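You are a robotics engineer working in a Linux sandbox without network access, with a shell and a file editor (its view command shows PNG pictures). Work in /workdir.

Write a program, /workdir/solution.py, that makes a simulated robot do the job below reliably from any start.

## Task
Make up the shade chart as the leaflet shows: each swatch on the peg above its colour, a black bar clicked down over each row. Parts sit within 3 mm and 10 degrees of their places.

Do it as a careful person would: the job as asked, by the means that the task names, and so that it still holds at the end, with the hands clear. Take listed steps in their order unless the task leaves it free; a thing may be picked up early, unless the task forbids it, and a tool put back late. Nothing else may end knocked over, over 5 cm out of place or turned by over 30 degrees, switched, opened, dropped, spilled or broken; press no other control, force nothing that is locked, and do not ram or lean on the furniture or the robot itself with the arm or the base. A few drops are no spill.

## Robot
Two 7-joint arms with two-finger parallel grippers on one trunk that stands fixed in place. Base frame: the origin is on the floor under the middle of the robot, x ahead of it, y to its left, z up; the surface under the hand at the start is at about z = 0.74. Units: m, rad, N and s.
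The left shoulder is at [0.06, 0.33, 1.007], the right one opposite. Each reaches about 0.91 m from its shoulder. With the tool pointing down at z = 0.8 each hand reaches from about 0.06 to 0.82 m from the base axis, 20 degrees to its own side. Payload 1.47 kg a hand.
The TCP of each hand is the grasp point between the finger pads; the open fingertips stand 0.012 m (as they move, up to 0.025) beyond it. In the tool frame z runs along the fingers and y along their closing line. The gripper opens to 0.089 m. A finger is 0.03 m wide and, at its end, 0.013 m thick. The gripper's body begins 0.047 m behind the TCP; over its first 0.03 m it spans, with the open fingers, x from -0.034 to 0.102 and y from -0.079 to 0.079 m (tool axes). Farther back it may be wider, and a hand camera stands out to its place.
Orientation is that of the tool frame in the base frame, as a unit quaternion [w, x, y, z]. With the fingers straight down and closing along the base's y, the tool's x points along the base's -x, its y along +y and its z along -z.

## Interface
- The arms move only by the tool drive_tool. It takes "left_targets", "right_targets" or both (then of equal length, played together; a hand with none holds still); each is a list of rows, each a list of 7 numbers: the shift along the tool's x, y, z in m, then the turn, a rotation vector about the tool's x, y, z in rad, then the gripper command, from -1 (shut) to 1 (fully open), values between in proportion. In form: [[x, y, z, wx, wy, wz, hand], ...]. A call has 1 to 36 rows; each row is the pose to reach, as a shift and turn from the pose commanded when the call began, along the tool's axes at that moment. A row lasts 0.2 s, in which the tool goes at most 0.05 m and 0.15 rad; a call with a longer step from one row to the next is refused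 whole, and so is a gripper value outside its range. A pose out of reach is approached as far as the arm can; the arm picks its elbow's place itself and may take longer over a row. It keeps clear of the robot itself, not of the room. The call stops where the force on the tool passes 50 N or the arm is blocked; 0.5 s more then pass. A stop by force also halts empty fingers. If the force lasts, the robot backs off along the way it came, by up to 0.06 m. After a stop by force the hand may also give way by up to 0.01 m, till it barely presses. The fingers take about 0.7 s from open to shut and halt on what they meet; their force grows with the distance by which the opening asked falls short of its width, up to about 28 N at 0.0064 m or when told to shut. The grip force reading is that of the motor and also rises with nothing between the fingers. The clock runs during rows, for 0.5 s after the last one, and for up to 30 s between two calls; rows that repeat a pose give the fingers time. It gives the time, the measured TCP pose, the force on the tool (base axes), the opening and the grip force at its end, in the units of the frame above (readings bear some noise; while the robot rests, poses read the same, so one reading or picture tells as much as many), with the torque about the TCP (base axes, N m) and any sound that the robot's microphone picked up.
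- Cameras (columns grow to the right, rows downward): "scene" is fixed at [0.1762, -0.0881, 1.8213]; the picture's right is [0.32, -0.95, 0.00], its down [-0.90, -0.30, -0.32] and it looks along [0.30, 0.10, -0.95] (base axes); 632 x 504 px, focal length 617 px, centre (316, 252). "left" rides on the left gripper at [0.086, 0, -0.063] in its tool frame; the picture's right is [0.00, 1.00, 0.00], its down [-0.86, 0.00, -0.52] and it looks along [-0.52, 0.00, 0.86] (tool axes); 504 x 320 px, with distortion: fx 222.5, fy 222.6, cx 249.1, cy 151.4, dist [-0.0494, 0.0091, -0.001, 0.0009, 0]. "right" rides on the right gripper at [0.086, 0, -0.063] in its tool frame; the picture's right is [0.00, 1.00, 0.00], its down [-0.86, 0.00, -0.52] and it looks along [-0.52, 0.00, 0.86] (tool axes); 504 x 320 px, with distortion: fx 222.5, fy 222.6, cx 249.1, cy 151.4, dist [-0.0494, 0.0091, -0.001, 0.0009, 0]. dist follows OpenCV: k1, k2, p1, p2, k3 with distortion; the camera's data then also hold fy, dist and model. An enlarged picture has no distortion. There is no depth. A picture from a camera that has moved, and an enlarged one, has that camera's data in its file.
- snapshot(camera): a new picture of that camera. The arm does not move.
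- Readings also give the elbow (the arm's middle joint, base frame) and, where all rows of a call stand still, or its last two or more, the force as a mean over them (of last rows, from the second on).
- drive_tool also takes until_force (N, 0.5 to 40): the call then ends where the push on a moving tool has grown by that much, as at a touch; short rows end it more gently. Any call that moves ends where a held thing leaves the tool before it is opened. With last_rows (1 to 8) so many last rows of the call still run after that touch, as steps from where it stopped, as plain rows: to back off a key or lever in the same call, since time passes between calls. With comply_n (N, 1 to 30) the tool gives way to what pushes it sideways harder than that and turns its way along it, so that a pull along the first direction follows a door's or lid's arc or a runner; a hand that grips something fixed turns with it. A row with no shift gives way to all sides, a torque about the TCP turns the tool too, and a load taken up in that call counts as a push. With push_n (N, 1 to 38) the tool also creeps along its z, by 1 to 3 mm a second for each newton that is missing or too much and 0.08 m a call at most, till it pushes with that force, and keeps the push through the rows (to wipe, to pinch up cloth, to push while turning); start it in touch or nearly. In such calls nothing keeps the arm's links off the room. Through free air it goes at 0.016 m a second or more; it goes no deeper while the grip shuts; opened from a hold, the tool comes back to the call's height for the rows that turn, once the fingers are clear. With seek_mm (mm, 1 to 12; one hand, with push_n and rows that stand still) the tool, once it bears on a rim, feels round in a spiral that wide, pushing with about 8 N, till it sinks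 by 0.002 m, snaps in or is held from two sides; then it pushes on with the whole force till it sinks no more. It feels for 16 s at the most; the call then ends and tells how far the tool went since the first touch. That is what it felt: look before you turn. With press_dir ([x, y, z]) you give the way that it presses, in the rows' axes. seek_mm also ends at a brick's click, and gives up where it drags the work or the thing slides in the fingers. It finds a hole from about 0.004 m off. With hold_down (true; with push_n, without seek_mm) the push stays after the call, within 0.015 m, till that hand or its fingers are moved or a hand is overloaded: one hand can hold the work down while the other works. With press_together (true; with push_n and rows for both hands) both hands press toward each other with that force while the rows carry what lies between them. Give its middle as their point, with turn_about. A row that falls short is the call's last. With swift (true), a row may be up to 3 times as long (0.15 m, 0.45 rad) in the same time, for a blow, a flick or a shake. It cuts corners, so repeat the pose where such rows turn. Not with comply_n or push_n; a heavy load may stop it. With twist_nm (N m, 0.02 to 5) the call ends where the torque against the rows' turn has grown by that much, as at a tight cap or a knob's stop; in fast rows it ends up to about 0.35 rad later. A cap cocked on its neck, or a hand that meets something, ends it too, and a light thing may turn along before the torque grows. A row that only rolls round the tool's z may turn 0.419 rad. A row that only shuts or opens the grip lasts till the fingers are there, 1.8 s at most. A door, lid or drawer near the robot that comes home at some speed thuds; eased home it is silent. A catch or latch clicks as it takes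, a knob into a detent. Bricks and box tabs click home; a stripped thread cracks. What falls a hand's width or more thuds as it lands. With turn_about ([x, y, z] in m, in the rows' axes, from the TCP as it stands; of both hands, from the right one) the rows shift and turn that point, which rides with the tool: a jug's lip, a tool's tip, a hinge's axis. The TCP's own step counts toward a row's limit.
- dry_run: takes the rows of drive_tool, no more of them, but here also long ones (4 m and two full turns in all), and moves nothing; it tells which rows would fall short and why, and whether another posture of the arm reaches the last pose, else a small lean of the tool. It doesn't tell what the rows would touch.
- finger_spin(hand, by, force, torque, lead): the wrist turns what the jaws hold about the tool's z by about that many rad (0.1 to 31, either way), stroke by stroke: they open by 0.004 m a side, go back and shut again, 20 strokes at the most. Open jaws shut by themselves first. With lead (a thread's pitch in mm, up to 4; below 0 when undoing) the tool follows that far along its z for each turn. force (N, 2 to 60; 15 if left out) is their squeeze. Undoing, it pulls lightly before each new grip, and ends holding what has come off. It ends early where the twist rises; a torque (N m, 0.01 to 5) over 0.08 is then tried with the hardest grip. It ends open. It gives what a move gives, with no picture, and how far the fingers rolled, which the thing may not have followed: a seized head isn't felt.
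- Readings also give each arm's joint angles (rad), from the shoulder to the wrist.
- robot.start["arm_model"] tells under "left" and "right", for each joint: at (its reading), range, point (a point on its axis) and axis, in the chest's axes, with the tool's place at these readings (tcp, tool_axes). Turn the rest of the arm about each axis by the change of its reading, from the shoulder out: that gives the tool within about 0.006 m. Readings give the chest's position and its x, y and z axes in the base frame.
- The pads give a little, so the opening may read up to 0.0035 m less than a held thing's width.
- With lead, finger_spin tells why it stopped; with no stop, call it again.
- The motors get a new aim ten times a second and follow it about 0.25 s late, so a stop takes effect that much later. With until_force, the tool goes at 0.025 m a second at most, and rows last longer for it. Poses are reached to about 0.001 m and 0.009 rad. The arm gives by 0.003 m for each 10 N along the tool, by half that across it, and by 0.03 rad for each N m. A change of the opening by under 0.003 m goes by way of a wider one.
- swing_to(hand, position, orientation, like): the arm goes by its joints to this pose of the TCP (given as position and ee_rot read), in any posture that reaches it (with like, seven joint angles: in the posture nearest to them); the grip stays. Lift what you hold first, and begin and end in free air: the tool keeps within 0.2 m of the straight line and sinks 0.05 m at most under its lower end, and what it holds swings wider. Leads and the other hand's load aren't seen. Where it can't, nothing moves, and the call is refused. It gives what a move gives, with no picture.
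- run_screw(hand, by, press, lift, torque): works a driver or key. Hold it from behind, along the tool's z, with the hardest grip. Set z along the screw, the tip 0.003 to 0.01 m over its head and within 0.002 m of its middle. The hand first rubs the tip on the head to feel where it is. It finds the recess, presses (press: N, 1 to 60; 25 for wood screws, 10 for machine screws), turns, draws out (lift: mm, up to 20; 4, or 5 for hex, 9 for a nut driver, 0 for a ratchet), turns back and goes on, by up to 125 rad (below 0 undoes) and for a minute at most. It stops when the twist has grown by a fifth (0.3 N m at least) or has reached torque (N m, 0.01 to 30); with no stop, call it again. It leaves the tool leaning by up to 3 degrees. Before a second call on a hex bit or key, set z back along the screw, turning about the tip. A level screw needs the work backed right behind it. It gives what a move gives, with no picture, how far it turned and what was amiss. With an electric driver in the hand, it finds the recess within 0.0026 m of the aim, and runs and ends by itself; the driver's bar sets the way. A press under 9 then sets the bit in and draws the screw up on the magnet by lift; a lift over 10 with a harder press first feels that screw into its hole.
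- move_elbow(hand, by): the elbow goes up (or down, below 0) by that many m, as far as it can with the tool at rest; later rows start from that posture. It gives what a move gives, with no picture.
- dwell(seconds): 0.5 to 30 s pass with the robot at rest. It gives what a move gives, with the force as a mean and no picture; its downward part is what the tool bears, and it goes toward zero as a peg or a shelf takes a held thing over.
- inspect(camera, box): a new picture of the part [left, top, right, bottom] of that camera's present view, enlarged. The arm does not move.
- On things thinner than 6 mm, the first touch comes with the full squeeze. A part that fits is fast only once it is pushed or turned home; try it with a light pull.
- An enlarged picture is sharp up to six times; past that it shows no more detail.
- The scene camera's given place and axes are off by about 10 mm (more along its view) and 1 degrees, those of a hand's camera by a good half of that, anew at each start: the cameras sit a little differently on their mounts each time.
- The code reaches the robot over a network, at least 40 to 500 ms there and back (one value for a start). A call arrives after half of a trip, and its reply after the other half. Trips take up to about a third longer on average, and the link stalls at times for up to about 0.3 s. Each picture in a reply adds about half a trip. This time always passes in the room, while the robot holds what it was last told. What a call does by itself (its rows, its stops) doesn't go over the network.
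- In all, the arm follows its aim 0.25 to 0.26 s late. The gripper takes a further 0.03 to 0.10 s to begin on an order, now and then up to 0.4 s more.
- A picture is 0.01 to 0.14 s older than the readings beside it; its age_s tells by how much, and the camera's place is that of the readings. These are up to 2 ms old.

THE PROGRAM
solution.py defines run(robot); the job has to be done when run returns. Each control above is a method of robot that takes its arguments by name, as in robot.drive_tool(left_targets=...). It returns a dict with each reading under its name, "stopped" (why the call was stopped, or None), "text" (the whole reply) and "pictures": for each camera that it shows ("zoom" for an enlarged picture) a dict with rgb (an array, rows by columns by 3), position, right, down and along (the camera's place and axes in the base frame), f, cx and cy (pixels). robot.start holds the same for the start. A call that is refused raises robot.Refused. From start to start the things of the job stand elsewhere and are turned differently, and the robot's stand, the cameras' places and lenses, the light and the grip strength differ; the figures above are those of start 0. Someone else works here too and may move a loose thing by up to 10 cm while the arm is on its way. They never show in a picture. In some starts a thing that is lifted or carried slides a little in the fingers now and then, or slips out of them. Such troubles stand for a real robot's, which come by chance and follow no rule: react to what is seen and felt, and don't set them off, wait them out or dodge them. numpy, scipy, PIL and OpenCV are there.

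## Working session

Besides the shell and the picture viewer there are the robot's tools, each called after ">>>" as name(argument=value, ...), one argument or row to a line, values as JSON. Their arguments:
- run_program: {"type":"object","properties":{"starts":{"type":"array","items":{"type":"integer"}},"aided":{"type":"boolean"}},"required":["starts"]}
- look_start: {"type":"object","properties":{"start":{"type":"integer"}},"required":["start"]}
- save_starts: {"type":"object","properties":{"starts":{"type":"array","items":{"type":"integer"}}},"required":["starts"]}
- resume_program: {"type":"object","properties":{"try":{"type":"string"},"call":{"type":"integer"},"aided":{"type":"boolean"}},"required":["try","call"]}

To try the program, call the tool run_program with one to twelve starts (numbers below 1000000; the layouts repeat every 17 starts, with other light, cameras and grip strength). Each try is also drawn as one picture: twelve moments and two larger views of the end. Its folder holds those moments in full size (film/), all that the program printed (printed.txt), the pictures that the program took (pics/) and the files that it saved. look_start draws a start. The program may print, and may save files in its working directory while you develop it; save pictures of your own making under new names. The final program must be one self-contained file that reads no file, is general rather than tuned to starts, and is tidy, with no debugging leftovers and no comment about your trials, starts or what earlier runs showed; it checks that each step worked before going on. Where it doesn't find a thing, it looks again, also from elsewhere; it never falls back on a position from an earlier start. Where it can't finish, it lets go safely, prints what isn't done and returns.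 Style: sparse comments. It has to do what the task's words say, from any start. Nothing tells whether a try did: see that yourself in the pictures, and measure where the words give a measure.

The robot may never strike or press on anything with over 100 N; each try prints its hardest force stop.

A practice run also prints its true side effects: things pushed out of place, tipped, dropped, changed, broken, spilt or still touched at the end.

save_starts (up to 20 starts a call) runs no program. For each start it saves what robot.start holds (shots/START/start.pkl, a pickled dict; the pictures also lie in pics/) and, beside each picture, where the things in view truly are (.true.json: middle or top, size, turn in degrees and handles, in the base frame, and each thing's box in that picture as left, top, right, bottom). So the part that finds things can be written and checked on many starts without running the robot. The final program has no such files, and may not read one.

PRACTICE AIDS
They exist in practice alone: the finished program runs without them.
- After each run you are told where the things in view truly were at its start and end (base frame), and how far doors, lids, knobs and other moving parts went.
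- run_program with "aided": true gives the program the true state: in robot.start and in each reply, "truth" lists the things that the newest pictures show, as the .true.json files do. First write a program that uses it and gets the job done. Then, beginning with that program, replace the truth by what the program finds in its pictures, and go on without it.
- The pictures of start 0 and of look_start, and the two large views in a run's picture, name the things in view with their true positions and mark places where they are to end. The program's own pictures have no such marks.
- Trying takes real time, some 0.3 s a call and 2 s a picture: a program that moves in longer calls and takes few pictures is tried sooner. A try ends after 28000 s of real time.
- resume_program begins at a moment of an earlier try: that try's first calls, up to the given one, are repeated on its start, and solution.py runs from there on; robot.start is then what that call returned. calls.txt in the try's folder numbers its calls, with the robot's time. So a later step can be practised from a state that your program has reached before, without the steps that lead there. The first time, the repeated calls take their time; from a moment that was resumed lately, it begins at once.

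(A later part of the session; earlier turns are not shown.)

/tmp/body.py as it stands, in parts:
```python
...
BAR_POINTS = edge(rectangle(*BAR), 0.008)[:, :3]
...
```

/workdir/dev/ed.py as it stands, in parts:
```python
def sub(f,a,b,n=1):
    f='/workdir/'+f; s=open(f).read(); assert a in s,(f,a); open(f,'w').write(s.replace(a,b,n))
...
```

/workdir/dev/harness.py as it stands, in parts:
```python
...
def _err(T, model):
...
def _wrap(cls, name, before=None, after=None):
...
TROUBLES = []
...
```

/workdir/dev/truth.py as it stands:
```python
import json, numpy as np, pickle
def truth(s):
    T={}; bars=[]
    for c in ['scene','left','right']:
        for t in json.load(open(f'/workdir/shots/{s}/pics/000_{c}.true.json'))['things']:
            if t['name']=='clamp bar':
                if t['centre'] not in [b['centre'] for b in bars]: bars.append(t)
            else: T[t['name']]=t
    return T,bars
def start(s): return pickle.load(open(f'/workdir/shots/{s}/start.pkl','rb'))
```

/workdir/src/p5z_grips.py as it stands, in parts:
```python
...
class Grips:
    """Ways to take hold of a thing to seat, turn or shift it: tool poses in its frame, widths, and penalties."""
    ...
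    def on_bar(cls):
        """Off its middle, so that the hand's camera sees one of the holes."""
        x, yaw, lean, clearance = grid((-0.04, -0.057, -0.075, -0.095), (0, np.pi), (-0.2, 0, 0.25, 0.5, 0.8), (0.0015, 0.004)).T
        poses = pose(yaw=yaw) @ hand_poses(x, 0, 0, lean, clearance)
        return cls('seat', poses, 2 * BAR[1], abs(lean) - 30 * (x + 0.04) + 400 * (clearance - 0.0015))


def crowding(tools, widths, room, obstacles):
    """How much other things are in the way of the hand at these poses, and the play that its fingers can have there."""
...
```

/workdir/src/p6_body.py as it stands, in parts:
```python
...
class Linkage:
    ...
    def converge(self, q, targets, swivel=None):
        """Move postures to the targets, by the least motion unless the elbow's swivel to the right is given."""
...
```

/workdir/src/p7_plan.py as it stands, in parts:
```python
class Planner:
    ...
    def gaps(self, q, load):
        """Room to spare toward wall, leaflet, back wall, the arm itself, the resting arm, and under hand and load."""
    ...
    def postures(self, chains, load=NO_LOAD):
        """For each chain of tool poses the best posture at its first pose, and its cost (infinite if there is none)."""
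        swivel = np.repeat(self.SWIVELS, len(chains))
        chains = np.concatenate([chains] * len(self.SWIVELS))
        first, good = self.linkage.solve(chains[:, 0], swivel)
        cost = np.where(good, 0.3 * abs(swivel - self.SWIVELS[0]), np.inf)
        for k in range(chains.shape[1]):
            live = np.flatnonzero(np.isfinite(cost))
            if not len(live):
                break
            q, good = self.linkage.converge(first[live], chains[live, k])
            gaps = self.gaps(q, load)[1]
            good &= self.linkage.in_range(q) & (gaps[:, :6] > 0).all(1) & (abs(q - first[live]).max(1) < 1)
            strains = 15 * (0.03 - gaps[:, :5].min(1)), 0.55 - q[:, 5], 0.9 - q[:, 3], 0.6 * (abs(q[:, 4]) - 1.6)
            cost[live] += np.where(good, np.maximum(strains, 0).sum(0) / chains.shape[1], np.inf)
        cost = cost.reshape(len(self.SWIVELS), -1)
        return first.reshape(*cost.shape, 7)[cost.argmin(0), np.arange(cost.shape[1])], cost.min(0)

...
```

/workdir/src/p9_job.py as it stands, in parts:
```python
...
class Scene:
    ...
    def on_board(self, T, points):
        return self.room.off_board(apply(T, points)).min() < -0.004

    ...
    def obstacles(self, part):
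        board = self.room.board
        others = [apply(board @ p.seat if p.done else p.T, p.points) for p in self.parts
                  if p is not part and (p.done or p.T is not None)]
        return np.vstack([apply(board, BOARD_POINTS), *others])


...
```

```bash
cd /workdir && cat src/p9_job.py
```

```text
class Part:
    """A loose part: its seat in the board's frame, and where it lies (None while that is not known)."""

    def __init__(self, name, seat):
        self.name, self.seat = name, seat
        self.T, self.done, self.touched, self.effort = None, False, False, 0
        self.attitude = pose()

    def in_seat(self, board, distance, angle):
        if self.T is None:
            return False
        seat, middle = board @ self.seat, self.points.mean(0)
        return norm(apply(self.T, middle) - apply(seat, middle)) < distance and difference(self.T, seat)[1] < angle


class Swatch(Part):
    model, points = staticmethod(swatch_model), SWATCH_POINTS
    bulk = np.array([(0, 0, 0.008, 0.008), (-0.045, 0, 0.008, 0.01)])
    # The ways onto the seat, and how deep the peg goes in.
    entries, entry_penalties = pose()[None], np.zeros(1)
    depth = PEG_TOP

    @staticmethod
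    def grips(T):
        return Grips.on_tab() if T[2, 2] > 0 else Grips.from_behind(), Grips.anyhow(T)

    @staticmethod
    def match(picture, near):
        """The pose in a picture that should show the part near a pose, or None if it is not there."""
        T, quality = fit([picture], swatch_model, loose(near), (0.002, 0.002, 0.0005, 0.06, 0.01, 0.01), 0.002)
        return face_up([picture], T) if quality > 0.55 else None


class Bar(Part):
    model, points = staticmethod(bar_model), BAR_POINTS
    bulk = grid(np.linspace(-0.11, 0.11, 5), [0], [0.007], [0.008])
    turns = grid((0, np.pi), (0, -0.12, 0.12, -0.2, 0.2, -0.26, 0.26, -0.32, 0.32))
    entries, entry_penalties = pose(yaw=turns[:, 0], roll=turns[:, 1]), 12 * abs(turns[:, 1])
    depth = POST_TOP - POST_SHOULDER

    @staticmethod
    def grips(T):
        return Grips.on_bar(),

    @staticmethod
    def match(picture, near):
        T, quality = fit_bar([picture], near, (0.002, 0.0015, 0.0015, 0.01, 0.012, 0.005))
        return T if quality > 0.55 else None


class Scene:
    """What is known of the table, and the looks that keep it up to date."""

    def __init__(self, robot):
        self.robot, self.random = robot, np.random.default_rng(0)
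        pictures = [Picture(data) for data in robot.start['pictures'].values()]
        board = self.spot_board(pictures)
        self.room = Room(min(find_wall(pictures, board), 0.5) - 0.02, board, find_leaflet(pictures, board) @ pose(-0.02))
        self.arms = self.left, self.right = Arm(robot, 'left', self.room), Arm(robot, 'right', self.room)
        self.left.other, self.right.other = self.right, self.left
        self.swatches = [Swatch(f'swatch {k + 1}', pose(*peg)) for k, peg in enumerate(PEGS)]
        self.bars = [Bar(f'bar {k + 1}', pose(x, 0, POST_SHOULDER, np.pi / 2)) for k, x in enumerate(ROWS)]
        self.parts = self.swatches + self.bars
        self.colours, self.table_points, self.leads = None, [], []

    @staticmethod
    def spot_board(pictures):
        ahead = pose(0.58, 0, TABLE + BOARD[2])
        return max((guess for picture in pictures for guess in board_guesses(picture, ahead, 0.35, np.pi)), key=score)[0]

    def get_bearings(self):
        pictures = self.calibrate(self.right) + self.calibrate(self.left)
        self.colours = dot_colours(pictures[-5:], self.room.board)
        pictures += self.left.views(np.array([self.room.board[0, 3] + 0.06, 0.33, TABLE]), [0.32])
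        self.room.leaflet = find_leaflet(pictures, self.room.board)
        self.room.wall = min(find_wall(pictures, self.room.board), 0.6) - 0.005

    def calibrate(self, arm):
        """Work out from several views of the board where it lies and how the hand's camera sits on its mount."""
        model = board_model()
        for _ in range(4):
            pictures = arm.views(self.room.board[:3, 3], (0.30, 0.22, 0.26, 0.2, 0.24))
            either_way = self.room.board @ pose(yaw=[0, np.pi])
            first, _ = max((find_board(pictures[0], model, near, 0.16, 1.0) for near in either_way), key=score)
            level = pose(*first[:2, 3], TABLE + BOARD[2], heading(first))
            sightings = [Sighting(p, model, find_board(p, model, level, 0.03, 0.15)[0], 0.002) for p in pictures]

            def misses(x):
                for picture in pictures:
                    picture.remount(x[:6])
                return np.concatenate([s.misses(level @ pose(*x[6:])) for s in sightings])

            spread = [0.005] * 3 + [0.008] * 3 + [0.02, 0.02, 0.0005, 0.05]
            x = adjust(misses, np.zeros(10), spread, (30, 10, 4, 2, 1, 1, 1))
            misses(x)
            board = level @ pose(*x[6:])
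            if min(s.agreement(board) for s in sightings) > 0.7:
                arm.mount, self.room.board = x[:6], board
                return pictures
            arm.park()
            self.room.board = self.spot_board([Picture(self.robot.snapshot(camera='scene')['pictures']['scene'])])
        raise Trouble('the board was not found')

    def follow_board(self, picture):
        """The board is loose, so its place is measured anew whenever it matters; tell whether it was seen."""
        model = board_model(*([k for k, part in enumerate(parts) if part.done] for parts in (self.swatches, self.bars)))
        before, doubt = self.room.board, (0.003, 0.003, 0.015)
        board, quality = fit([picture], model, lying(before), doubt, 0.003)
        if quality < 0.8:
            T, _ = find_board(picture, model, before, 0.13, 0.7)
            moved, better = fit([picture], model, lying(pose(*T[:2, 3], before[2, 3], heading(T))), doubt, 0.003)
            if better > quality + 0.08:
                board, quality = moved, better
        if quality > 0.42:
            self.room.board = board
        return quality > 0.42

    def look_at_board(self, arm):
        for k in range(3):
            picture, = arm.views(self.room.board[:3, 3] + self.jitter(0.02 * k), [0.26 + 0.03 * k])
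            if self.follow_board(picture):
                return
        raise Trouble('the board was not found')

    def board_stays(self, arm, part):
        """A look at the board from where the hand is; tell whether it still lies where it did."""
        before, picture = self.room.board, arm.look()
        picture.hide(apply(part.T if arm.held is None else arm.T @ arm.held, part.points))
        if self.follow_board(picture):
            return difference(before, self.room.board)[0] < 0.008
        self.look_at_board(arm)
        return False

    def jitter(self, size):
        return self.random.uniform(-size, size, 3) * (1, 1, 0)

    def nearer_arm(self, point):
        return self.left if point[1] > self.room.board[1, 3] - 0.05 else self.right

    def may_lie_at(self, T):
        """Whether a loose part could be there: not in the leaflet or the robot, and not a seated one."""
        if T[0, 3] < 0.16 or self.room.upright_gaps(T[None, None, :3, 3], 0).min() < 0:
            return False
        place = apply(inv(self.room.board), T[:3, 3])[:2]
        return not any(part.done and norm(part.seat[:2, 3] - place) < 0.008 for part in self.parts)

    def may_lie_flat_at(self, T):
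        outside = self.room.off_board(T[:3, 3])
        return self.may_lie_at(T) and (outside < 0.012 if T[2, 3] > TABLE + BOARD[2] / 2 else outside > -0.005)

    def on_board(self, T, points):
        return self.room.off_board(apply(T, points)).min() < -0.004

    def swatch_lookouts(self):
        """Places to look at: where something was lost, beside the board, and then all round."""
        x, y = self.room.board[:2, 3]
        near, far = y + 0.21, self.room.wall - 0.13
        beside = [(x - 0.11, near), (x + 0.05, near), (x + 0.21, near), (x + 0.21, far), (x + 0.05, far), (x - 0.11, far)]
        around = grid(x + np.array([-0.16, -0.02, 0.12, 0.26]), np.arange(y - 0.22, far + 0.1, 0.15))
        around = sorted(around, key=lambda at: norm(at - (self.leads + [(x, near)])[0]))
        return [np.array([*at, TABLE]) + self.jitter(0.015) for at in self.leads + beside + around]

    def survey_swatches(self):
        """Find all loose swatches and tell them apart by matching their colours to the dots."""
        wanted = [k for k, swatch in enumerate(self.swatches) if not swatch.done]
        found, matches = [], {}
        for centre in self.swatch_lookouts():
            try:
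                picture, = self.nearer_arm(centre).views(centre, [0.28], 0.095)
            except NoWay:
                continue
            for level in (0, BOARD[2]):
                found = distinct(found + find_swatches(picture, centre + (0, 0, level), 0.17, self.may_lie_flat_at), same_tab)
            if found:
                poses, qualities, colours = zip(*found)
                costs = colour_costs(colours, self.colours[wanted])
                pairs = zip(*linear_sum_assignment(costs - 0.3 * np.array(qualities)[:, None]))
                matches = {wanted[j]: poses[i] for i, j in pairs if costs[i, j] < 0.3}
            if len(matches) == len(wanted):
                break
        for k in wanted:
            self.swatches[k].T = matches.get(k)
        self.table_points += [apply(T, SWATCH_POINTS) for T in matches.values()]

    def survey_bars(self):
        """The bars are all alike; one that has fallen on the board is taken first."""
        wanted = [bar for bar in self.bars if not bar.done]
        x, y = self.room.board[:2, 3]
        found = []
        for at in self.leads + [(x, y - 0.26), (x - 0.1, y - 0.36), (x + 0.1, y - 0.36), (x, y), (x, y + 0.26)]:
            centre = np.array([*at, TABLE]) + self.jitter(0.015)
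            with contextlib.suppress(NoWay):
                pictures = self.nearer_arm(centre).views(centre, [0.33] * 4, 0.17)
                found = distinct(found + find_bars(pictures, centre, 0.26, self.may_lie_at), in_line)
            if len(found) >= len(wanted):
                break
        poses = sorted((T for T, _ in found[:len(wanted)]), key=lambda T: not self.on_board(T, BAR_POINTS))
        for bar, T in itertools.zip_longest(wanted, poses):
            bar.T = T

    def review(self):
        """Check place and colour of the seated swatches that no bar holds yet."""
        self.look_at_board(self.left)
        colours = {}
        for row, bar in zip(np.arange(len(PEGS)).reshape(len(ROWS), -1), self.bars):
            seated = [k for k in row if self.swatches[k].done and not bar.done]
            if not seated:
                continue
            seats = self.room.board @ pose(*PEGS[seated].T)
            picture = self.left.look(np.vstack(apply(seats, SWATCH_POINTS)))
            for other in self.bars:
                if other.T is not None:
                    picture.hide(apply(other.T, BAR_POINTS))
            for k, seat in zip(seated, seats):
                swatch, colour = self.swatches[k], tuft_colour(picture, seat)
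                swatch.T = swatch.match(picture, seat)
                swatch.done = swatch.in_seat(self.room.board, 0.003, 0.16)
                if swatch.done and np.isfinite(colour).all():
                    colours[k] = colour
        if colours:
            order = np.array(list(colours))
            _, best = linear_sum_assignment(colour_costs(list(colours.values()), self.colours[order]))
            for k in order[order != order[best]]:
                self.swatches[k].T, self.swatches[k].done = None, False

    def survey(self, part):
        if isinstance(part, Bar):
            self.look_at_board(self.right)
            self.survey_bars()
            self.review()
        else:
            self.review()
            self.survey_swatches()
        if part.T is None:
            raise Lost('it was not found')

    def examine(self, swatch):
        """A swatch that has fallen may lie in any attitude, so it is looked at from three sides."""
        middle = apply(swatch.T, swatch.points.mean(0))
        pictures = self.nearer_arm(middle).views(middle, [0.18] * 3, 0.045)
        T, quality = fit(pictures, swatch_model, loose(swatch.T), SWATCH_DOUBT, 0.003)
        if quality < 0.5:
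            raise Lost('it is no longer where it was')
        swatch.T, _ = fit(pictures, swatch_model, loose(face_up(pictures, T)), (0.001, 0.001, 0.001, 0.02, 0.05, 0.05), 0.001)
        swatch.done = swatch.in_seat(self.room.board, 0.003, 0.12)

    @staticmethod
    def measure_hold(arm, part):
        """How the part sits between the fingers. One view tells little of depth, so that is kept unless it has slid."""
        T = arm.T @ arm.held
        points = apply(T, part.points)
        picture = arm.look(points[norm(points - apply(arm.T, CAMERA), axis=1) < 0.14])
        firm, quality = fit([picture], part.model, lying(T), (0.001, 0.0004, 0.005), 0.001)
        if quality < 0.75 or difference(T, firm)[0] > 0.0015:
            slid, better = fit([picture], part.model, loose(T), (0.005, 0.0004, 0.003, 0.005, 0.15, 0.005), 0.002)
            if better > quality + 0.08:
                firm, quality = slid, better
        if quality < 0.4:
            raise Trouble('it has shifted in the fingers')
        arm.held = inv(arm.T) @ firm

    def obstacles(self, part):
        board = self.room.board
        others = [apply(board @ p.seat if p.done else p.T, p.points) for p in self.parts
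                  if p is not part and (p.done or p.T is not None)]
        return np.vstack([apply(board, BOARD_POINTS), *others])


class Job(Scene):
    PATIENCE = 36
    DETOUR = 6
    # The hand's attitude in which a swatch gripped from behind stands on its tuft, ready to topple face up.
    TOPPLING = pose(yaw=np.pi, pitch=-0.85) @ TOOL_DOWN

    def __init__(self, robot):
        super().__init__(robot)
        self.tried = []

    def carry_out(self):
        self.get_bearings()
        while wanted := next((part for part in self.parts if not part.done), None):
            if wanted.effort > self.PATIENCE:
                raise Trouble(f'{wanted.name} does not come to rest in its place')
            self.advance(wanted)

    def advance(self, wanted):
        """One step toward seating the part; anything else that lies on the board is cleared away first."""
        strays = (p for p in self.parts if p is not wanted and not p.done and p.T is not None and self.on_board(p.T, p.points))
        part = next(strays, wanted)
        wanted.effort += 1
        try:
            if part.T is None:
                self.survey(part)
            else:
                self.handle(part, part is wanted)
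        except Trouble as trouble:
            self.let_go(part)
            part.T, part.touched = None, True
            wanted.effort += 2
            if wanted.effort > self.PATIENCE:
                raise Trouble(f'{part.name}: {trouble}') from trouble
        if part.done:
            self.leads = []

    def handle(self, part, to_seat):
        self.leads = [part.T[:2, 3]]
        if isinstance(part, Swatch) and (part.touched or not np.allclose(part.T[2], (0, 0, 1, TABLE))):
            self.examine(part)
        if not part.done:
            arm, use = self.pick_up(part, to_seat)
            if to_seat and use == 'seat' and np.isfinite(self.seating_costs(arm, part, arm.held[None])[0]):
                self.put_on(arm, part)
            else:
                place = self.set_down(arm, part)
                part.T = place if use == 'seat' else None

    def seating_costs(self, arm, part, holds):
        """How hard it is for the arm to reach the seat with the part held in each of these ways."""
        targets = self.room.board @ part.seat @ part.entries @ inv(holds)[:, None]
        costs = arm.postures(approach(targets.reshape(-1, 4, 4)))[1]
        return (costs.reshape(len(holds), -1) + part.entry_penalties).min(1)

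    def grip_penalties(self, arm, part, grips):
        """What speaks against each grip wherever the part lies, with the cost of what has to follow."""
        if grips.use == 'seat':
            return grips.penalties + np.minimum(self.seating_costs(arm, part, inv(grips.poses)), self.DETOUR)
        return grips.penalties + (self.DETOUR + 1) * (grips.use == 'shift')

    def choose_grip(self, part, to_seat):
        """The arm and the kind of grip that are best for the part, with the penalty and the play of each such grip."""
        options = []
        for grips in part.grips(part.T):
            tools = part.T @ grips.poses
            crowded, plays = crowding(tools, grips.widths, self.room, self.obstacles(part))
            for earlier in self.tried:
                crowded += 2 * (abs((tools - earlier) / (0.4, 0.4, 0.4, 0.012)).max((1, 2)) < 1)
            for arm in self.arms:
                penalties = crowded + (self.grip_penalties(arm, part, grips) if to_seat else grips.penalties)
                costs = penalties + arm.postures(approach(tools))[1] + 0.3 * arm.parked
                options.append(((arm, grips, penalties, plays), -costs.min(), tools[costs.argmin()]))
        choice, _, tool = max(options, key=score)
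        self.tried.append(tool)
        return choice

    def pick_up(self, part, to_seat):
        arm, grips, penalties, plays = self.choose_grip(part, to_seat)
        arm.take_turn()
        k = arm.go(approach(part.T @ grips.poses), penalties)
        T = part.match(arm.look(apply(part.T, part.points)), part.T)
        if T is None or difference(T, part.T)[1] > 0.5:
            raise Lost('it no longer lies as it did')
        part.T, part.touched = T, True
        arm.grip(grips.widths[k] + plays[k])
        if arm.descend(T @ grips.poses[k], (0.02, 0.008, 0.003, 0), 3) > 0.004:
            raise Trouble('something is in the way of the fingers')
        if arm.force[2] > 2:
            arm.slide(raised(arm.T, 0.001))
        arm.grip(0)
        if arm.opening < 0.008 or grips.use != 'shift' and abs(arm.opening - grips.widths[k]) > 0.002:
            raise Lost(f'the fingers closed to {arm.opening:.3f} m')
        # The fingers centre and align what they grip; only its place along the pads varies.
        arm.held, arm.bulk = inv(grips.poses[k]), part.bulk
        arm.held[[0, 2], 3] = (inv(arm.T) @ T)[[0, 2], 3]
        part.attitude = {'seat': pose(), 'turn': self.TOPPLING @ arm.held, 'shift': pose(yaw=-heading(T)) @ T}[grips.use]
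        return arm, grips.use

    def hover_over_seat(self, arm, part):
        """Bring the part to just above its seat; give the tool pose that seats it."""
        for _ in range(4):
            held = arm.held
            k = arm.go(approach(self.room.board @ part.seat @ part.entries @ inv(held)), part.entry_penalties)
            seat = part.seat @ part.entries[k]
            if self.board_stays(arm, part):
                arm.descend(self.room.board @ seat @ inv(held), [part.depth + 0.01], 3)
                steady = self.board_stays(arm, part)
                self.measure_hold(arm, part)
                if steady and difference(held, arm.held)[1] < 0.15:
                    return self.room.board @ seat @ inv(arm.held)
        raise Trouble('it cannot be lined up with its seat')

    def put_on(self, arm, part):
        heights = part.depth * np.array([1.6, 1.3, 1.1, 0.8, 0.5, 0.2, -0.1])
        for x, y in ((0, 0), (0.0015, 0), (-0.0015, 0), (0, 0.001), (0, -0.001)):
            arm.heard = ''
            target = self.hover_over_seat(arm, part)
            seat = self.room.board @ part.seat
            if arm.descend(seat @ pose(x, y) @ inv(seat) @ target, heights, 4) < 0.6 * part.depth:
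                break
        else:
            raise Trouble('it does not go onto its seat')
        arm.release(0.006)
        self.leads = [seat[:2, 3]]
        arm.take_turn()
        part.T = part.match(arm.look(apply(seat, part.points)), seat)
        if isinstance(part, Bar):
            self.click_down(arm, part)
        else:
            part.done = part.in_seat(self.room.board, 0.0027, 0.14)

    def click_down(self, arm, bar):
        """Press on both ends with shut fingers; each end snaps home."""
        yaw, lean = grid(np.linspace(0, 2 * np.pi, 12, endpoint=False), (0, 0.25, 0.5)).T
        lies_well = bar.in_seat(self.room.board, 0.005, 0.03)
        bar.T = self.room.board @ bar.seat
        for force in (12, 24):
            arm.take_turn()
            self.board_stays(arm, bar)
            arm.grip(0)
            heights = []
            for end in (-0.08, 0.08):
                poses = self.room.board @ bar.seat @ hand_poses(end, 0, yaw, lean, BAR[2])
                target = poses[arm.go(approach(poses), lean + 0.3 * abs(np.sin(yaw)))]
                heights.append(arm.descend(target, (0.012, 0.005, 0.002, 0, -0.002, -0.004, -0.007, -0.01), force))
                arm.rise()
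            level = max(np.abs(heights)) < 0.0025
            if level and arm.heard.count('snap') >= 2:
                break
        if not (level and ('snap' in arm.heard or lies_well)):
            raise Trouble('it does not click down')
        bar.done = True
        for other in self.bars:
            other.T = None

    def ease(self, part, poses):
        """The cost of the best way onward for the part from each of these poses."""
        grips, costs = part.grips(poses[0])[0], []
        for arm in self.arms:
            penalties = self.grip_penalties(arm, part, grips)
            for k in np.argsort(penalties)[:6]:
                tools = poses @ grips.poses[k]
                crowded, _ = crowding(tools, np.full(len(tools), grips.widths[k]), self.room, self.obstacles(part))
                costs.append(penalties[k] + crowded + arm.postures(approach(tools))[1])
        return np.minimum(np.min(costs, 0), 2 * self.DETOUR)

    def free_places(self, part):
        """Level poses on the bare table, amid what was seen to lie on it, and what speaks against each."""
        x, y, _ = self.room.board[:3, 3] + self.jitter(0.015)
        turns = np.linspace(0, 2 * np.pi, 12, endpoint=False) + self.random.uniform(0, 0.5)
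        places = pose(*grid(x + np.arange(-0.18, 0.22, 0.03), y + np.arange(0.17, 0.45, 0.03), [TABLE], turns).T)
        outcomes = places @ resting(pose() if part.attitude[2, 2] > 0 else TURNED_OVER, part.points)
        spines = apply(outcomes, part.bulk[:, :3])[..., :2]
        space = KDTree(self.obstacles(part)[:, :2]).query(spines)[0].min(1)
        known = np.vstack([apply(self.room.board, box(*BOARD[:2], 0)), *self.table_points])
        sides = ConvexHull(known[:, :2]).equations
        inside = -(spines @ sides[:, :2].T + sides[:, 2]).max((1, 2))
        penalties = 100 * np.maximum(0.04 - space, 0) + 100 * np.maximum(0.03 - inside, 0)
        penalties += 2 * norm(places[:, :2, 3] - (0.58, y + 0.2), axis=1)
        best = np.argsort(penalties + self.random.uniform(0, 0.5, len(places)))[:200]
        return places[best], penalties[best] + self.ease(part, outcomes[best])

    def set_down(self, arm, part):
        """Stand the part in its attitude on a free spot of the table and let go; give its pose there."""
        places, penalties = self.free_places(part)
        places = places @ resting(part.attitude, part.points)
        place = places[arm.go(approach(places @ inv(arm.held)), penalties)]
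        self.leads = [place[:2, 3]]
        arm.descend(place @ inv(arm.held), (0.02, 0.008, 0.003, 0, -0.002, -0.004), 2.5)
        arm.release(0.008)
        return place

    def let_go(self, part):
        """Free both hands without dropping anything."""
        for arm in self.arms:
            with contextlib.suppress(Trouble):
                if arm.held is not None:
                    self.set_down(arm, part)
            with contextlib.suppress(Trouble):
                if arm.held is not None:
                    arm.descend(arm.T, -np.arange(0.03, arm.T[2, 3] - TABLE + 0.03, 0.03), 3)
            if arm.width == 0:
                self.leads = [arm.T[:2, 3]]
                arm.release(0.008)

    def withdraw(self):
        for arm in self.arms:
            with contextlib.suppress(Trouble):
                arm.park()


def run(robot):
    job = Job(robot)
    try:
        job.carry_out()
    except Trouble as trouble:
        missing = ', '.join(part.name for part in job.parts if not part.done)
        print(f'Stopped: {trouble}. Not done: {missing}.')
    job.withdraw()
```

```bash
cd /workdir && cat dev/harness.py dev/build.sh dev/ed.py dev/load.py dev/fake.py; ls dev runs | head -100
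```

```text
import pickle, time as _time, sys as _sys, traceback as _tb
np.set_printoptions(precision=4, suppress=True, linewidth=250)
LOG = []; FITS = []; DBG = open('debug.txt', 'w', buffering=1); SPY = None
def dbg(*a): print(f'[{SPY.n if SPY else 0} p{len(LOG) - 1}]', *a, file=DBG)
def _stack(k=2, n=5):
    f = _sys._getframe(k); out = []
    while f and len(out) < n:
        if f.f_code.co_name not in ('<genexpr>', 'wrapped', '<lambda>', 'call'): out.append(f.f_code.co_name)
        f = f.f_back
    return out
class Spy:
    def __init__(self, robot):
        self.r, self.start, self.Refused, self.last, self.n = robot, robot.start, robot.Refused, robot.start, 0
        self.truth = robot.start.get('truth'); self.job = None; self.seen = set()
    def __getattr__(self, name):
        def call(**kw):
            try:
                reply = getattr(self.r, name)(**kw)
            except self.Refused as e:
                dbg('REFUSED', name, e, kw); raise
            self.n += 1
            if reply.get('pictures'):
                self.truth = reply.get('truth')
                side = kw['camera']; arm = getattr(self.job, side, None); pic = list(reply['pictures'].values())[0]
                LOG.append(dict(n=self.n, side=side, stack=_stack(), pic=pic, truth=self.truth, T=getattr(arm, 'T', None), mount=getattr(arm, 'mount', None),
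                                opening=getattr(arm, 'opening', None), board=self.job.room.board, held=getattr(arm, 'held', None), done=[p.done for p in self.job.swatches + self.job.bars]))
            else:
                self.last = reply
                notes = [l[:200] for l in reply['text'].split('\n') if not l.startswith(('left_', 'right_', 'chest', 'time', 'stops so far', 'hardest')) and 'changed by as much' not in l and 'joints allow a turn' not in l]
                if notes: dbg('NOTE', name, _stack()[1:4], notes, reply['stopped'] if reply['stopped'] and 'changed by' not in reply['stopped'] else '')
                if name == 'swing_to':
                    dq = abs(np.array(reply[kw['hand'] + '_joint angles']) - kw['like'])
                    if dq.max() > 0.35: dbg('POSTURE', np.round(kw['like'], 2), reply[kw['hand'] + '_joint angles'])
            return reply
        return call
def _err(T, model):
    out = []
    for t in SPY.truth or []:
        c, a = np.array(t['centre']), np.radians(t['yaw'])
        if model is swatch_model and 'swatch' in t['name']: d = apply(inv(T), c) - (-0.023, 0, 0.006); y = a + np.pi / 2 - heading(T)
        elif model is bar_model and t['name'] == 'clamp bar': d = apply(inv(T), c) - (0, 0, 0.0045); y = (a - heading(T) + np.pi / 2) % np.pi - np.pi / 2
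        elif model not in (swatch_model, bar_model) and t['name'] == 'shade board': d = (apply(inv(T), c)) * (1, 1, 0); y = a + np.pi / 2 - heading(T)
        else: continue
        out.append((norm(d), f"true {t['name'].split()[0]} d {np.round(d * 1000, 1)} yaw {np.degrees((y + np.pi) % (2 * np.pi) - np.pi):.1f} tilt {t['tilt']}"))
    return min(out)[1] if out else ''
_fit = fit
def fit(pictures, model, place, spread, gap):
    T, q = _fit(pictures, model, place, spread, gap)
    st = _stack(); T0 = place(*np.zeros(len(spread))); w = twist(inv(T0) @ T)
    FITS.append(dict(pics=[k for k, l in enumerate(LOG) if any(l['pic'] is p.data for p in pictures)], stack=st, T0=T0, T=T, q=q, spread=spread, gap=gap))
    if st[0] not in ('find_swatches', 'find_board') or (q > 0.7 and st[0] == 'find_swatches'):
        dbg('  fit', '<'.join(st[:2]), f'q {q:.2f} shift', np.round(w[:3] * 1000, 1), np.round(np.degrees(w[3:]), 1), _err(T, model))
    return T, q
def _wrap(cls, name, before=None, after=None):
    f = getattr(cls, name)
    def wrapped(self, *a, **k):
        if before: dbg(before(self, *a, **k))
        try:
            r = f(self, *a, **k)
        except Trouble as e:
            if not getattr(e, 'told', 0):
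                e.told = 1; dbg('TROUBLE in', name, type(e).__name__, e); TROUBLES.append(f'{SPY.n}:{name}:{e}')
            raise
        if after: dbg(after(self, r, *a, **k))
        return r
    setattr(cls, name, wrapped)
TROUBLES = []
_wrap(Job, 'attempt', lambda s, p: f'=== {p.name} attempt {p.attempts + 1} t={SPY.last["time"]}', lambda s, r, p: f'--- done {p.done}')
_wrap(Job, 'calibrate', None, lambda s, r, a: f'cal {a.side} {a.mount} board {s.room.board[:3, 3]} {heading(s.room.board):.3f} {_err(s.room.board, None)}')
_wrap(Job, 'get_bearings', None, lambda s, r: f'wall {s.room.wall:.3f} leaflet {s.room.leaflet[:3, 3]} {heading(s.room.leaflet):.2f}')
_wrap(Job, 'survey', lambda s, p: f'survey leads {s.leads}', lambda s, r, p: 'surveyed ' + ' '.join(f'{q.name}:{None if q.T is None else np.round(q.T[:3, 3], 3)}' for q in (s.swatches if p in s.swatches else s.bars) if not q.done))
_wrap(Job, 'pick_up', None, lambda s, r, p: f'picked {r[0].side} exact {r[1].exact} opening {r[0].opening} held {np.round(r[0].held[:3, 3] * 1000, 1)} lean {np.degrees(np.arccos(min(1, -r[0].T[2, 2]))):.0f} cam side {r[0].held[0, 0]:.1f}')
for _n in ('put_on', 'set_down', 'review', 'let_go', 'click_down'): _wrap(Job, _n, lambda s, *a, _n=_n: _n)
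_wrap(Arm, 'descend', None, lambda s, r, T, h, f: f'  descend {_stack(3)[0]} to {r * 1000:.1f} F {s.force} off {np.round((s.T[:2, 3] - T[:2, 3]) * 1000, 1)} {s.heard}')
_Job = Job
class Job(_Job):
    def __init__(self, robot):
        SPY.job = self; super().__init__(robot)
_run = run
def run(robot):
    global SPY
    SPY = Spy(robot); t0 = _time.process_time()
    try:
        (experiment if 'experiment' in globals() else _run)(SPY)
    except Exception:
        dbg(_tb.format_exc()); print(_tb.format_exc()[-700:])
    job = SPY.job
    print('t', SPY.last['time'], 'cpu', round(_time.process_time() - t0), 'calls', SPY.n, 'pics', len(LOG), 'attempts', [p.attempts for p in job.swatches + job.bars], [t[:70] for t in TROUBLES[:6]])
    for l in LOG: l['pic'] = dict(l['pic'], rgb=cv2.imencode('.png', l['pic']['rgb'])[1])
    pickle.dump((LOG, dict(room=vars(job.room), mounts={a.side: a.mount for a in job.arms}, fits=FITS)), open('log.pkl', 'wb'))
#!/bin/bash
cd /workdir; cat src/p*.py > /tmp/body.py
if [ -z "$1" ]; then cp /tmp/body.py solution.py; else cat /tmp/body.py dev/harness.py dev/$1.py > solution.py; fi
python -m py_compile solution.py && wc -l solution.py
def sub(f,a,b,n=1):
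    f='/workdir/'+f; s=open(f).read(); assert a in s,(f,a); open(f,'w').write(s.replace(a,b,n))
def between(f,a,b,new):
    f='/workdir/'+f; s=open(f).read(); i=s.index(a); j=s.index(b,i) if b else len(s); open(f,'w').write(s[:i]+new+s[j:])
import glob, pickle, time, sys
for f in sorted(glob.glob('/workdir/src/p*.py')): exec(compile(open(f).read(), f, 'exec'))
from truth import truth, start
np.set_printoptions(precision=4, suppress=True, linewidth=200)
def show(a): return np.clip(np.nan_to_num(np.exp(a))-8,0,255).astype(np.uint8)
def write(im, name='a'): cv2.imwrite(f'/workdir/view/{name}.png', np.ascontiguousarray(im[..., ::-1]))
def tile(ims, cols):
    h=max(i.shape[0] for i in ims); w=max(i.shape[1] for i in ims)
    ims=[np.pad(i,((0,h-i.shape[0]),(0,w-i.shape[1]),(0,0))) for i in ims]; ims+= [0*ims[0]]*(-len(ims)%cols)
    return np.vstack([np.hstack(ims[k:k+cols]) for k in range(0,len(ims),cols)])
def line(im, pic, P, col=(255,0,0), closed=True):
    cv2.polylines(im,[(pic.project(np.array(P))*16).astype(np.int32)],closed,col,1,cv2.LINE_AA,4)
def wrap(a): return (a+np.pi)%(2*np.pi)-np.pi
def true_board(t): return pose(*t['centre'][:2],0.754,np.radians(t['yaw']+90))
def true_swatch(t): return pose(*t['centre'][:2],t['centre'][2]-0.006,np.radians(t['yaw']+90))@pose(0.023)
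def log(run):
    L, extra = pickle.load(open(glob.glob(f'/workdir/runs/{run}/log.pkl')[0], 'rb'))
    for l in L:
        l['pic'] = dict(l['pic'], rgb=cv2.imdecode(l['pic']['rgb'], 1))
        l['P'] = Picture(l['pic'], extra['mounts'][l['side']] if l['side'] != 'scene' else np.zeros(6))
        l['things'] = {t['name']: t for t in l['truth'] or []}
    return L, extra
def small(im, k): return cv2.resize(im, None, fx=k, fy=k, interpolation=cv2.INTER_AREA)
NAMES='black brown beige white red orange yellow pink purple blue green grey'.split()
def dots(im, P, shape, T, col=(255,0,0), k=1):
    for u in P.project(apply(T, shape[:, :3])): cv2.circle(im, tuple((((u+.5)*k-.5)*16).astype(int)), 16, col, -1, cv2.LINE_AA, 4)
def overlay(P, model, T, col=(255,0,0), im=None):
    im = P.data['rgb'].copy() if im is None else im
    dots(im, P, model(apply(inv(T), P.origin)), T, col); return im
def bar_error(T, bars):
    def err(b):
        c=apply(T,(0,0,BAR[2]/2)); a=np.radians(b['yaw']); d=c-b['centre']
        return np.r_[1000*(d[0]*np.cos(a)+d[1]*np.sin(a)),1000*(-d[0]*np.sin(a)+d[1]*np.cos(a)),1000*d[2],np.degrees(wrap(2*(heading(T)-a))/2),abs(np.degrees(np.arcsin(T[2,0])))-b['tilt']]
    return min((err(b) for b in bars),key=norm)
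def bright(P,g=0.6): return np.clip((P.data['rgb']/255)**g*255,0,255).astype(np.uint8)
def masked(l):
    P=l['P']; finger = np.vstack([grid((-PAD, PAD), (0, 0.013), [0]), grid((-PAD, PAD), (0, 0.022), [-0.055])])
    for side in (1,-1): P.hide(apply(l['T'], (finger + (0, l['opening'] / 2, fingertip(l['opening']))) * (1, side, 1)))
    return P
def label(im,t): cv2.putText(im,str(t),(4,14),0,0.5,(255,255,0),1,cv2.LINE_AA); return im
exec(open('/workdir/dev/load.py').read())
ROOMS=pickle.load(open('/workdir/dev/rooms.pkl','rb'))
class R:
    Refused=KeyError
    def __init__(s,k): s.start=start(k)
OUT=[]
class FArm(Arm):
    def swing(s,q): s.q=q; s.T=s.linkage.forward(q[None])[0][0]; s.parked=False; s.n=getattr(s,'n',0)+1
    def slide(s,T,**k):
        q,g=s.linkage.converge(s.q[None],T[None]); s.q=q[0]; s.T=T; s.parked=False
        gp=s.gaps(q,NO_LOAD)[1][0]+s.MARGINS
        if not g[0] or gp[:5].min()<0.005: OUT.append(f'slide bad {g} {gp.round(3)}')
        return False
    def grip(s,w):
        s.width=s.opening=w
        if w==0: s.opening=s.expect
    def descend(s,T,h,f):
        s.force=np.zeros(3); s.slide(raised(T,0.02)); s.slide(T); s.heard='snap snap'; return 0
    def look(s,p=None): return None
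class FJob(Job):
    def __init__(s,k,drops=0,seed=0):
        s.robot=R(k); s.random=np.random.default_rng(seed); t,bars=truth(k); s.tried=[]
        s.room=Room(ROOMS[k][1]+float(0),true_board(t['shade board']),ROOMS[k][0])
        s.arms=s.left,s.right=FArm(s.robot,'left',s.room),FArm(s.robot,'right',s.room); s.left.other,s.right.other=s.right,s.left
        s.swatches=[Swatch(f'swatch {k + 1}', pose(*peg)) for k, peg in enumerate(PEGS)]
        s.bars=[Bar(f'bar {k + 1}', pose(x, 0, POST_SHOULDER, np.pi / 2)) for k, x in enumerate(ROWS)]
        s.parts=s.swatches+s.bars; s.leads=[]; s.drops=drops
        for p,n in zip(s.swatches,NAMES): p.real=true_swatch(t[n+' swatch']); p.real[2,3]=TABLE
        for p,b in zip(s.bars,s.random.permutation(bars)): p.real=pose(*b['centre'],np.radians(b['yaw']))@pose(z=-0.0045)
        for p in s.parts: p.match=lambda pic,T:T
        s.table_points=[apply(p.real,SWATCH_POINTS) for p in s.swatches]
    def get_bearings(s):
        s.left.park(); s.right.park()
    def survey(s,part):
        for p in (s.bars if isinstance(part,Bar) else s.swatches):
            if not p.done: p.T=p.real
    def examine(s,p):
        m=apply(p.T,p.points.mean(0)); s.nearer_arm(m).views(m,[0.18]*3,0.045)
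    def board_stays(s,a,p): return True
    def measure_hold(s,a,p): pass
    def choose_grip(s,part,to_seat):
        arm,grips,pen,plays=super().choose_grip(part,to_seat)
        c=pen+arm.postures(approach(part.T@grips.poses))[1]; k=c.argmin(); arm.expect=grips.widths[k]
        OUT.append(f"{part.name[0]}{part.name.split()[1]}{arm.side[0].upper()}{'' if grips.use=='seat' else '-'+grips.use}:{c[k]:.1f}"+('' if plays[k]>0.01 else f'/p{plays[k]*1000:.0f}'))
        return arm,grips,pen,plays
    def put_on(s,arm,part):
        if s.random.random()<s.drops:
            for _ in range(200):
                B=s.room.board; xy=apply(B,(s.random.uniform(-.17,.17),s.random.uniform(-.15,.2),0))[:2]
                T=pose(*xy,TABLE+BOARD[2]*(s.room.off_board(np.r_[xy,0.75])<0),s.random.uniform(0,7))
                if isinstance(part,Swatch) and s.random.random()<0.6: T=T@resting(pose(pitch=-0.14)@TURNED_OVER,part.points)
                P=apply(T,part.points); O=s.obstacles(part)
                if cdist(P[:,:2],O[:,:2]).min()>0.004: break
            else: T=raised(T,0.013)
            part.real=T; arm.held=None; OUT.append('DROP'+'f'*int(T[2,2]<0)); raise Lost('slip')
        super().put_on(arm,part)
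    def set_down(s,arm,part):
        place=super().set_down(arm,part)
        part.real=pose(*place[:2,3],TABLE,heading(place))@(pose() if place[2,2]>0 else resting(pose(pitch=-0.14)@TURNED_OVER,part.points)@pose(-0.025))
        OUT.append('down'); return place
    def let_go(s,part):
        e=sys.exception()
        if str(e)!='slip': OUT.append(f'[{e}]')
        super().let_go(part)
if __name__=='__main__':
    drops=float(sys.argv[1])
    for k in map(int,sys.argv[2:]):
        OUT.clear(); t0=time.time(); j=FJob(k,drops,k)
        try: j.carry_out()
        except Trouble as e: OUT.append(f'FAILED {e}')
        print(k,'%.0fs'%(time.time()-t0),'swings',sum(getattr(a,'n',0) for a in j.arms),' '.join(OUT),flush=True)
dev:
base.py
build.sh
colours.pkl
colours2.pkl
drops.py
e0.py
e1.py
e2.py
e3.py
e4.py
e5.py
e6.py
e7.py
e8.py
e9.py
ed.py
fake.py
harness.py
kin.py
load.py
m1.py
m2.py
m3.py
m4.py
m5.py
m6.py
m7.py
mont.py
old
ortho.py
rooms.pkl
t1.py
t10.py
t11.py
t12.py
t13.py
t14.py
t15.py
t16.py
t17.py
t18.py
t19.py
t2.py
t20.py
t21.py
t22.py
t23.py
t24.py
t25.py
t26.py
t27.py
t28.py
t3.py
t4.py
t5.py
t6.py
t7.py
t8.py
t9.py
truth.py
u1.py
u10.py
u11.py
u12.py
u13.py
u14.py
u15.py
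u16.py
u17.py
u2.py
u3.py
u4.py
u5.py
u6.py
u7.py
u8.py
u9.py

runs:
002_start1
003_start0
004_start0
005_start0
006_start0
007_start0
008_start0
009_start1
009_start10
009_start13
009_start14
009_start16
009_start3
009_start5
009_start7
009_start8
009_start9
010_start0
011_start1
011_start13
```

```bash
cd /workdir/dev && export OPENBLAS_NUM_THREADS=1 && python - <<'E'
from ed import *
f='dev/harness.py'
sub(f,"""    if st[0] not in ('find_swatches', 'find_board') or (q > 0.7 and st[0] == 'find_swatches'):""","""    if st[0] not in ('fit_swatch', 'find_board') and not (st[0] == 'fit_bar' and st[1] == 'find_bars' and q < 0.5):""")
sub(f,"""_wrap(Job, 'attempt', lambda s, p: f'=== {p.name} attempt {p.attempts + 1} t={SPY.last["time"]}', lambda s, r, p: f'--- done {p.done}')""",
"""_wrap(Job, 'advance', lambda s, p: f'=== {p.name} effort {p.effort} t={SPY.last["time"]}', lambda s, r, p: f'--- done {p.done}')
_wrap(Job, 'handle', lambda s, p, to: f'handle {p.name} to_seat {to} at {p.T[:3, 3]} up {p.T[2, :3]}')
_wrap(Job, 'examine', None, lambda s, r, p: f'examined {p.name} at {p.T[:3, 3]} up {p.T[2, :3]} done {p.done} {_err(p.T, swatch_model)}')
_wrap(Job, 'choose_grip', None, lambda s, r, p, to: f'chose {r[0].side} {r[1].use} least penalty {r[2].min():.1f}')""")
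sub(f,"""lambda s, r, p: f'picked {r[0].side} exact {r[1].exact} opening""","""lambda s, r, p, to: (USES.append(p.name.split()[1] + r[1]) if r[1] != 'seat' else None) or f'picked {r[0].side} {r[1]} opening""")
sub(f,"TROUBLES = []","TROUBLES = []; USES = []")
sub(f,"""'attempts', [p.attempts for p in job.swatches + job.bars], [t[:70] for t in TROUBLES[:6]])""","""'effort', ' '.join(str(p.effort) for p in job.parts), *USES, [t[:60] for t in TROUBLES[:6]])""")
sub(f,"for _n in ('put_on', 'set_down', 'review', 'let_go', 'click_down'): _wrap(Job, _n, lambda s, *a, _n=_n: _n)","for _n in ('put_on', 'set_down', 'review', 'let_go', 'click_down', 'hover_over_seat'): _wrap(Job, _n, lambda s, *a, _n=_n: _n)")
E
cat u17.py; grep -n "postures" -r /workdir/src | head -20
```

```text
from fake import *
import fake
old=FArm.slide
def slide(s,T,**k):
    q0,T0=s.q,s.T; n=len(OUT); old(s,T)
    hist.append((q0,s.q))
    if len(OUT)>n:
        print(OUT[-1]); print(np.array([h[0] for h in hist[-4:]]+[s.q]).round(2))
        q=hist[-4][0][None]; Ts=[s.linkage.forward(h[1][None])[0][0] for h in hist[-4:]]; a=s.linkage.forward(q)[0][0]
        for b in Ts:
            for u in np.linspace(0,1,15)[1:]:
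                M=b.copy(); M[:3,3]=a[:3,3]*(1-u)+u*b[:3,3]; q,g=s.linkage.converge(q,M[None])
            a=b; print('  fine',q[0].round(2),g,(s.gaps(q,NO_LOAD)[1][0,0]+0.012).round(3))
FArm.slide=slide
for k in (0,12,14):
    hist=[]; FJob(k,0,k).carry_out()
j=FJob(8,0,8); j.get_bearings(); b=j.bars[0]; G=Grips.on_bar()
print(j.room.board[:3,3],j.room.leaflet[:3,3],heading(j.room.leaflet))
for arm in j.arms:
    for k in np.argsort(j.grip_penalties(arm,b,G))[:3]:
        held=inv(G.poses[k]); arm.held,arm.bulk=held,b.bulk
        ch=approach(j.room.board@b.seat@b.entries@inv(held))
        print(arm.side,held[:3,3].round(3),arm.postures(ch)[1].round(1),arm.postures(ch,arm.load)[1].round(1)); arm.held=None
/workdir/src/p7_plan.py:2:    """Finds postures for one arm and ways between them."""
/workdir/src/p7_plan.py:24:    def postures(self, chains, load=NO_LOAD):
/workdir/src/p7_plan.py:53:        """The postures to swing through on the way to the goal, or None."""
/workdir/src/p8_arm.py:87:        stops, cost = self.postures(self.lookouts(middle, 0.28)[0][:, None], self.load)
/workdir/src/p8_arm.py:107:        q, cost = self.postures(chains, self.load)
/workdir/src/p9_job.py:320:        costs = arm.postures(approach(targets.reshape(-1, 4, 4)))[1]
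/workdir/src/p9_job.py:339:                costs = penalties + arm.postures(approach(tools))[1] + 0.3 * arm.parked
/workdir/src/p9_job.py:432:                costs.append(penalties[k] + crowded + arm.postures(approach(tools))[1])
/workdir/src/p6_body.py:7:    """The kinematics and the bulk of one arm, for many postures at once."""
/workdir/src/p6_body.py:47:        """Move postures to the targets, by the least motion unless the elbow's swivel to the right is given."""
```

```bash
cd /workdir/dev && export OPENBLAS_NUM_THREADS=1 && python - <<'E'
from ed import *
sub('src/p7_plan.py',"""            strains = 15 * (0.03 - gaps[:, :5].min(1)), 0.55 - q[:, 5], 0.9 - q[:, 3], 0.6 * (abs(q[:, 4]) - 1.6)
""","""            strains = (15 * (0.03 - gaps[:, :5].min(1)), 0.3 - abs(q[:, 1]), 0.9 - q[:, 3],
                       0.6 * (abs(q[:, 4]) - 1.6), 0.55 - q[:, 5])
""")
sub('src/p9_job.py',"endpoint=False), (0, 0.25, 0.5)).T","endpoint=False), (0, 0.25, 0.5, 0.75, 0.95)).T")
sub('dev/fake.py',"""        q,g=s.linkage.converge(s.q[None],T[None]); s.q=q[0]; s.T=T; s.parked=False
""","""        q=s.q[None]; a=s.T
        for u in np.linspace(0,1,6)[1:]:
            M=T.copy(); M[:3,3]=a[:3,3]*(1-u)+u*T[:3,3]; q,g=s.linkage.converge(q,M[None])
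        s.q=q[0]; s.T=T; s.parked=False
""")
E
(python fake.py 0 8 > /tmp/f8.txt &  python fake.py 0 7 14 > /tmp/f7.txt; wait); cat /tmp/f8.txt /tmp/f7.txt
```

```text
8 71s swings 98 s1L-shift:8.9 down s1R:0.7 s2L:6.0 down s2R:0.6 s3R:6.0 down s3R:0.7 s4L:6.9 down s4R:0.5 s5L:0.3 s6L:0.6 s7L:6.1 down s7R:0.1 s8R:0.1 s9L:0.0 s10L:6.5 down s10L:0.1 s11L:6.2 down s11L:0.2 s12L:0.5 b1R:3.6 b2R:0.3 b3R:0.0
7 28s swings 42 s1L:0.1 s2L:0.0 s3R:0.2 s4L:0.2 s5L:0.0 s6L:0.0 s7L:0.0 s8L:0.0 s9L:0.1 s10L:0.8 s11L:0.4 s12L:0.1 b1R:0.0 b2R:12.3/p4 b3R:0.0
14 36s swings 53 s1R:0.0 s2R:0.0 s3L-shift:9.2 down s3L:0.0 s4L:0.0 s5L:0.4 s6L:0.2 s7R:0.8 slide bad [False] [0.529 0.196 0.336 0.183 0.326 0.057 0.055] s8R:0.0 s9R:0.0 s10R:0.0 s11R:0.0 s12R:0.2 b1R:0.1 b2R:0.0 b3R:0.1
```

```bash
cd /workdir/dev && export OPENBLAS_NUM_THREADS=1 && python - <<'E'
from ed import *
sub('src/p9_job.py','''        """The bars are all alike; one that has fallen on the board is taken first."""''','''        """The bars are all alike; one that has fallen on the board is taken first, else the one that lies most freely."""''')
sub('src/p9_job.py','''        poses = sorted((T for T, _ in found[:len(wanted)]), key=lambda T: not self.on_board(T, BAR_POINTS))
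        for bar, T in itertools.zip_longest(wanted, poses):
            bar.T = T
''','''        for bar, finding in itertools.zip_longest(wanted, found[:len(wanted)]):
            bar.T = finding and finding[0]
        grips = Grips.on_bar()

        def hindrance(bar):
            crowded, _ = crowding(bar.T @ grips.poses, grips.widths, self.room, self.obstacles(bar))
            return not self.on_board(bar.T, bar.points), (crowded + grips.penalties).min()

        for bar, T in zip(wanted, [bar.T for bar in sorted(wanted[:len(found)], key=hindrance)]):
            bar.T = T
''')
E
./build.sh e0
```

```text
1577 solution.py
```

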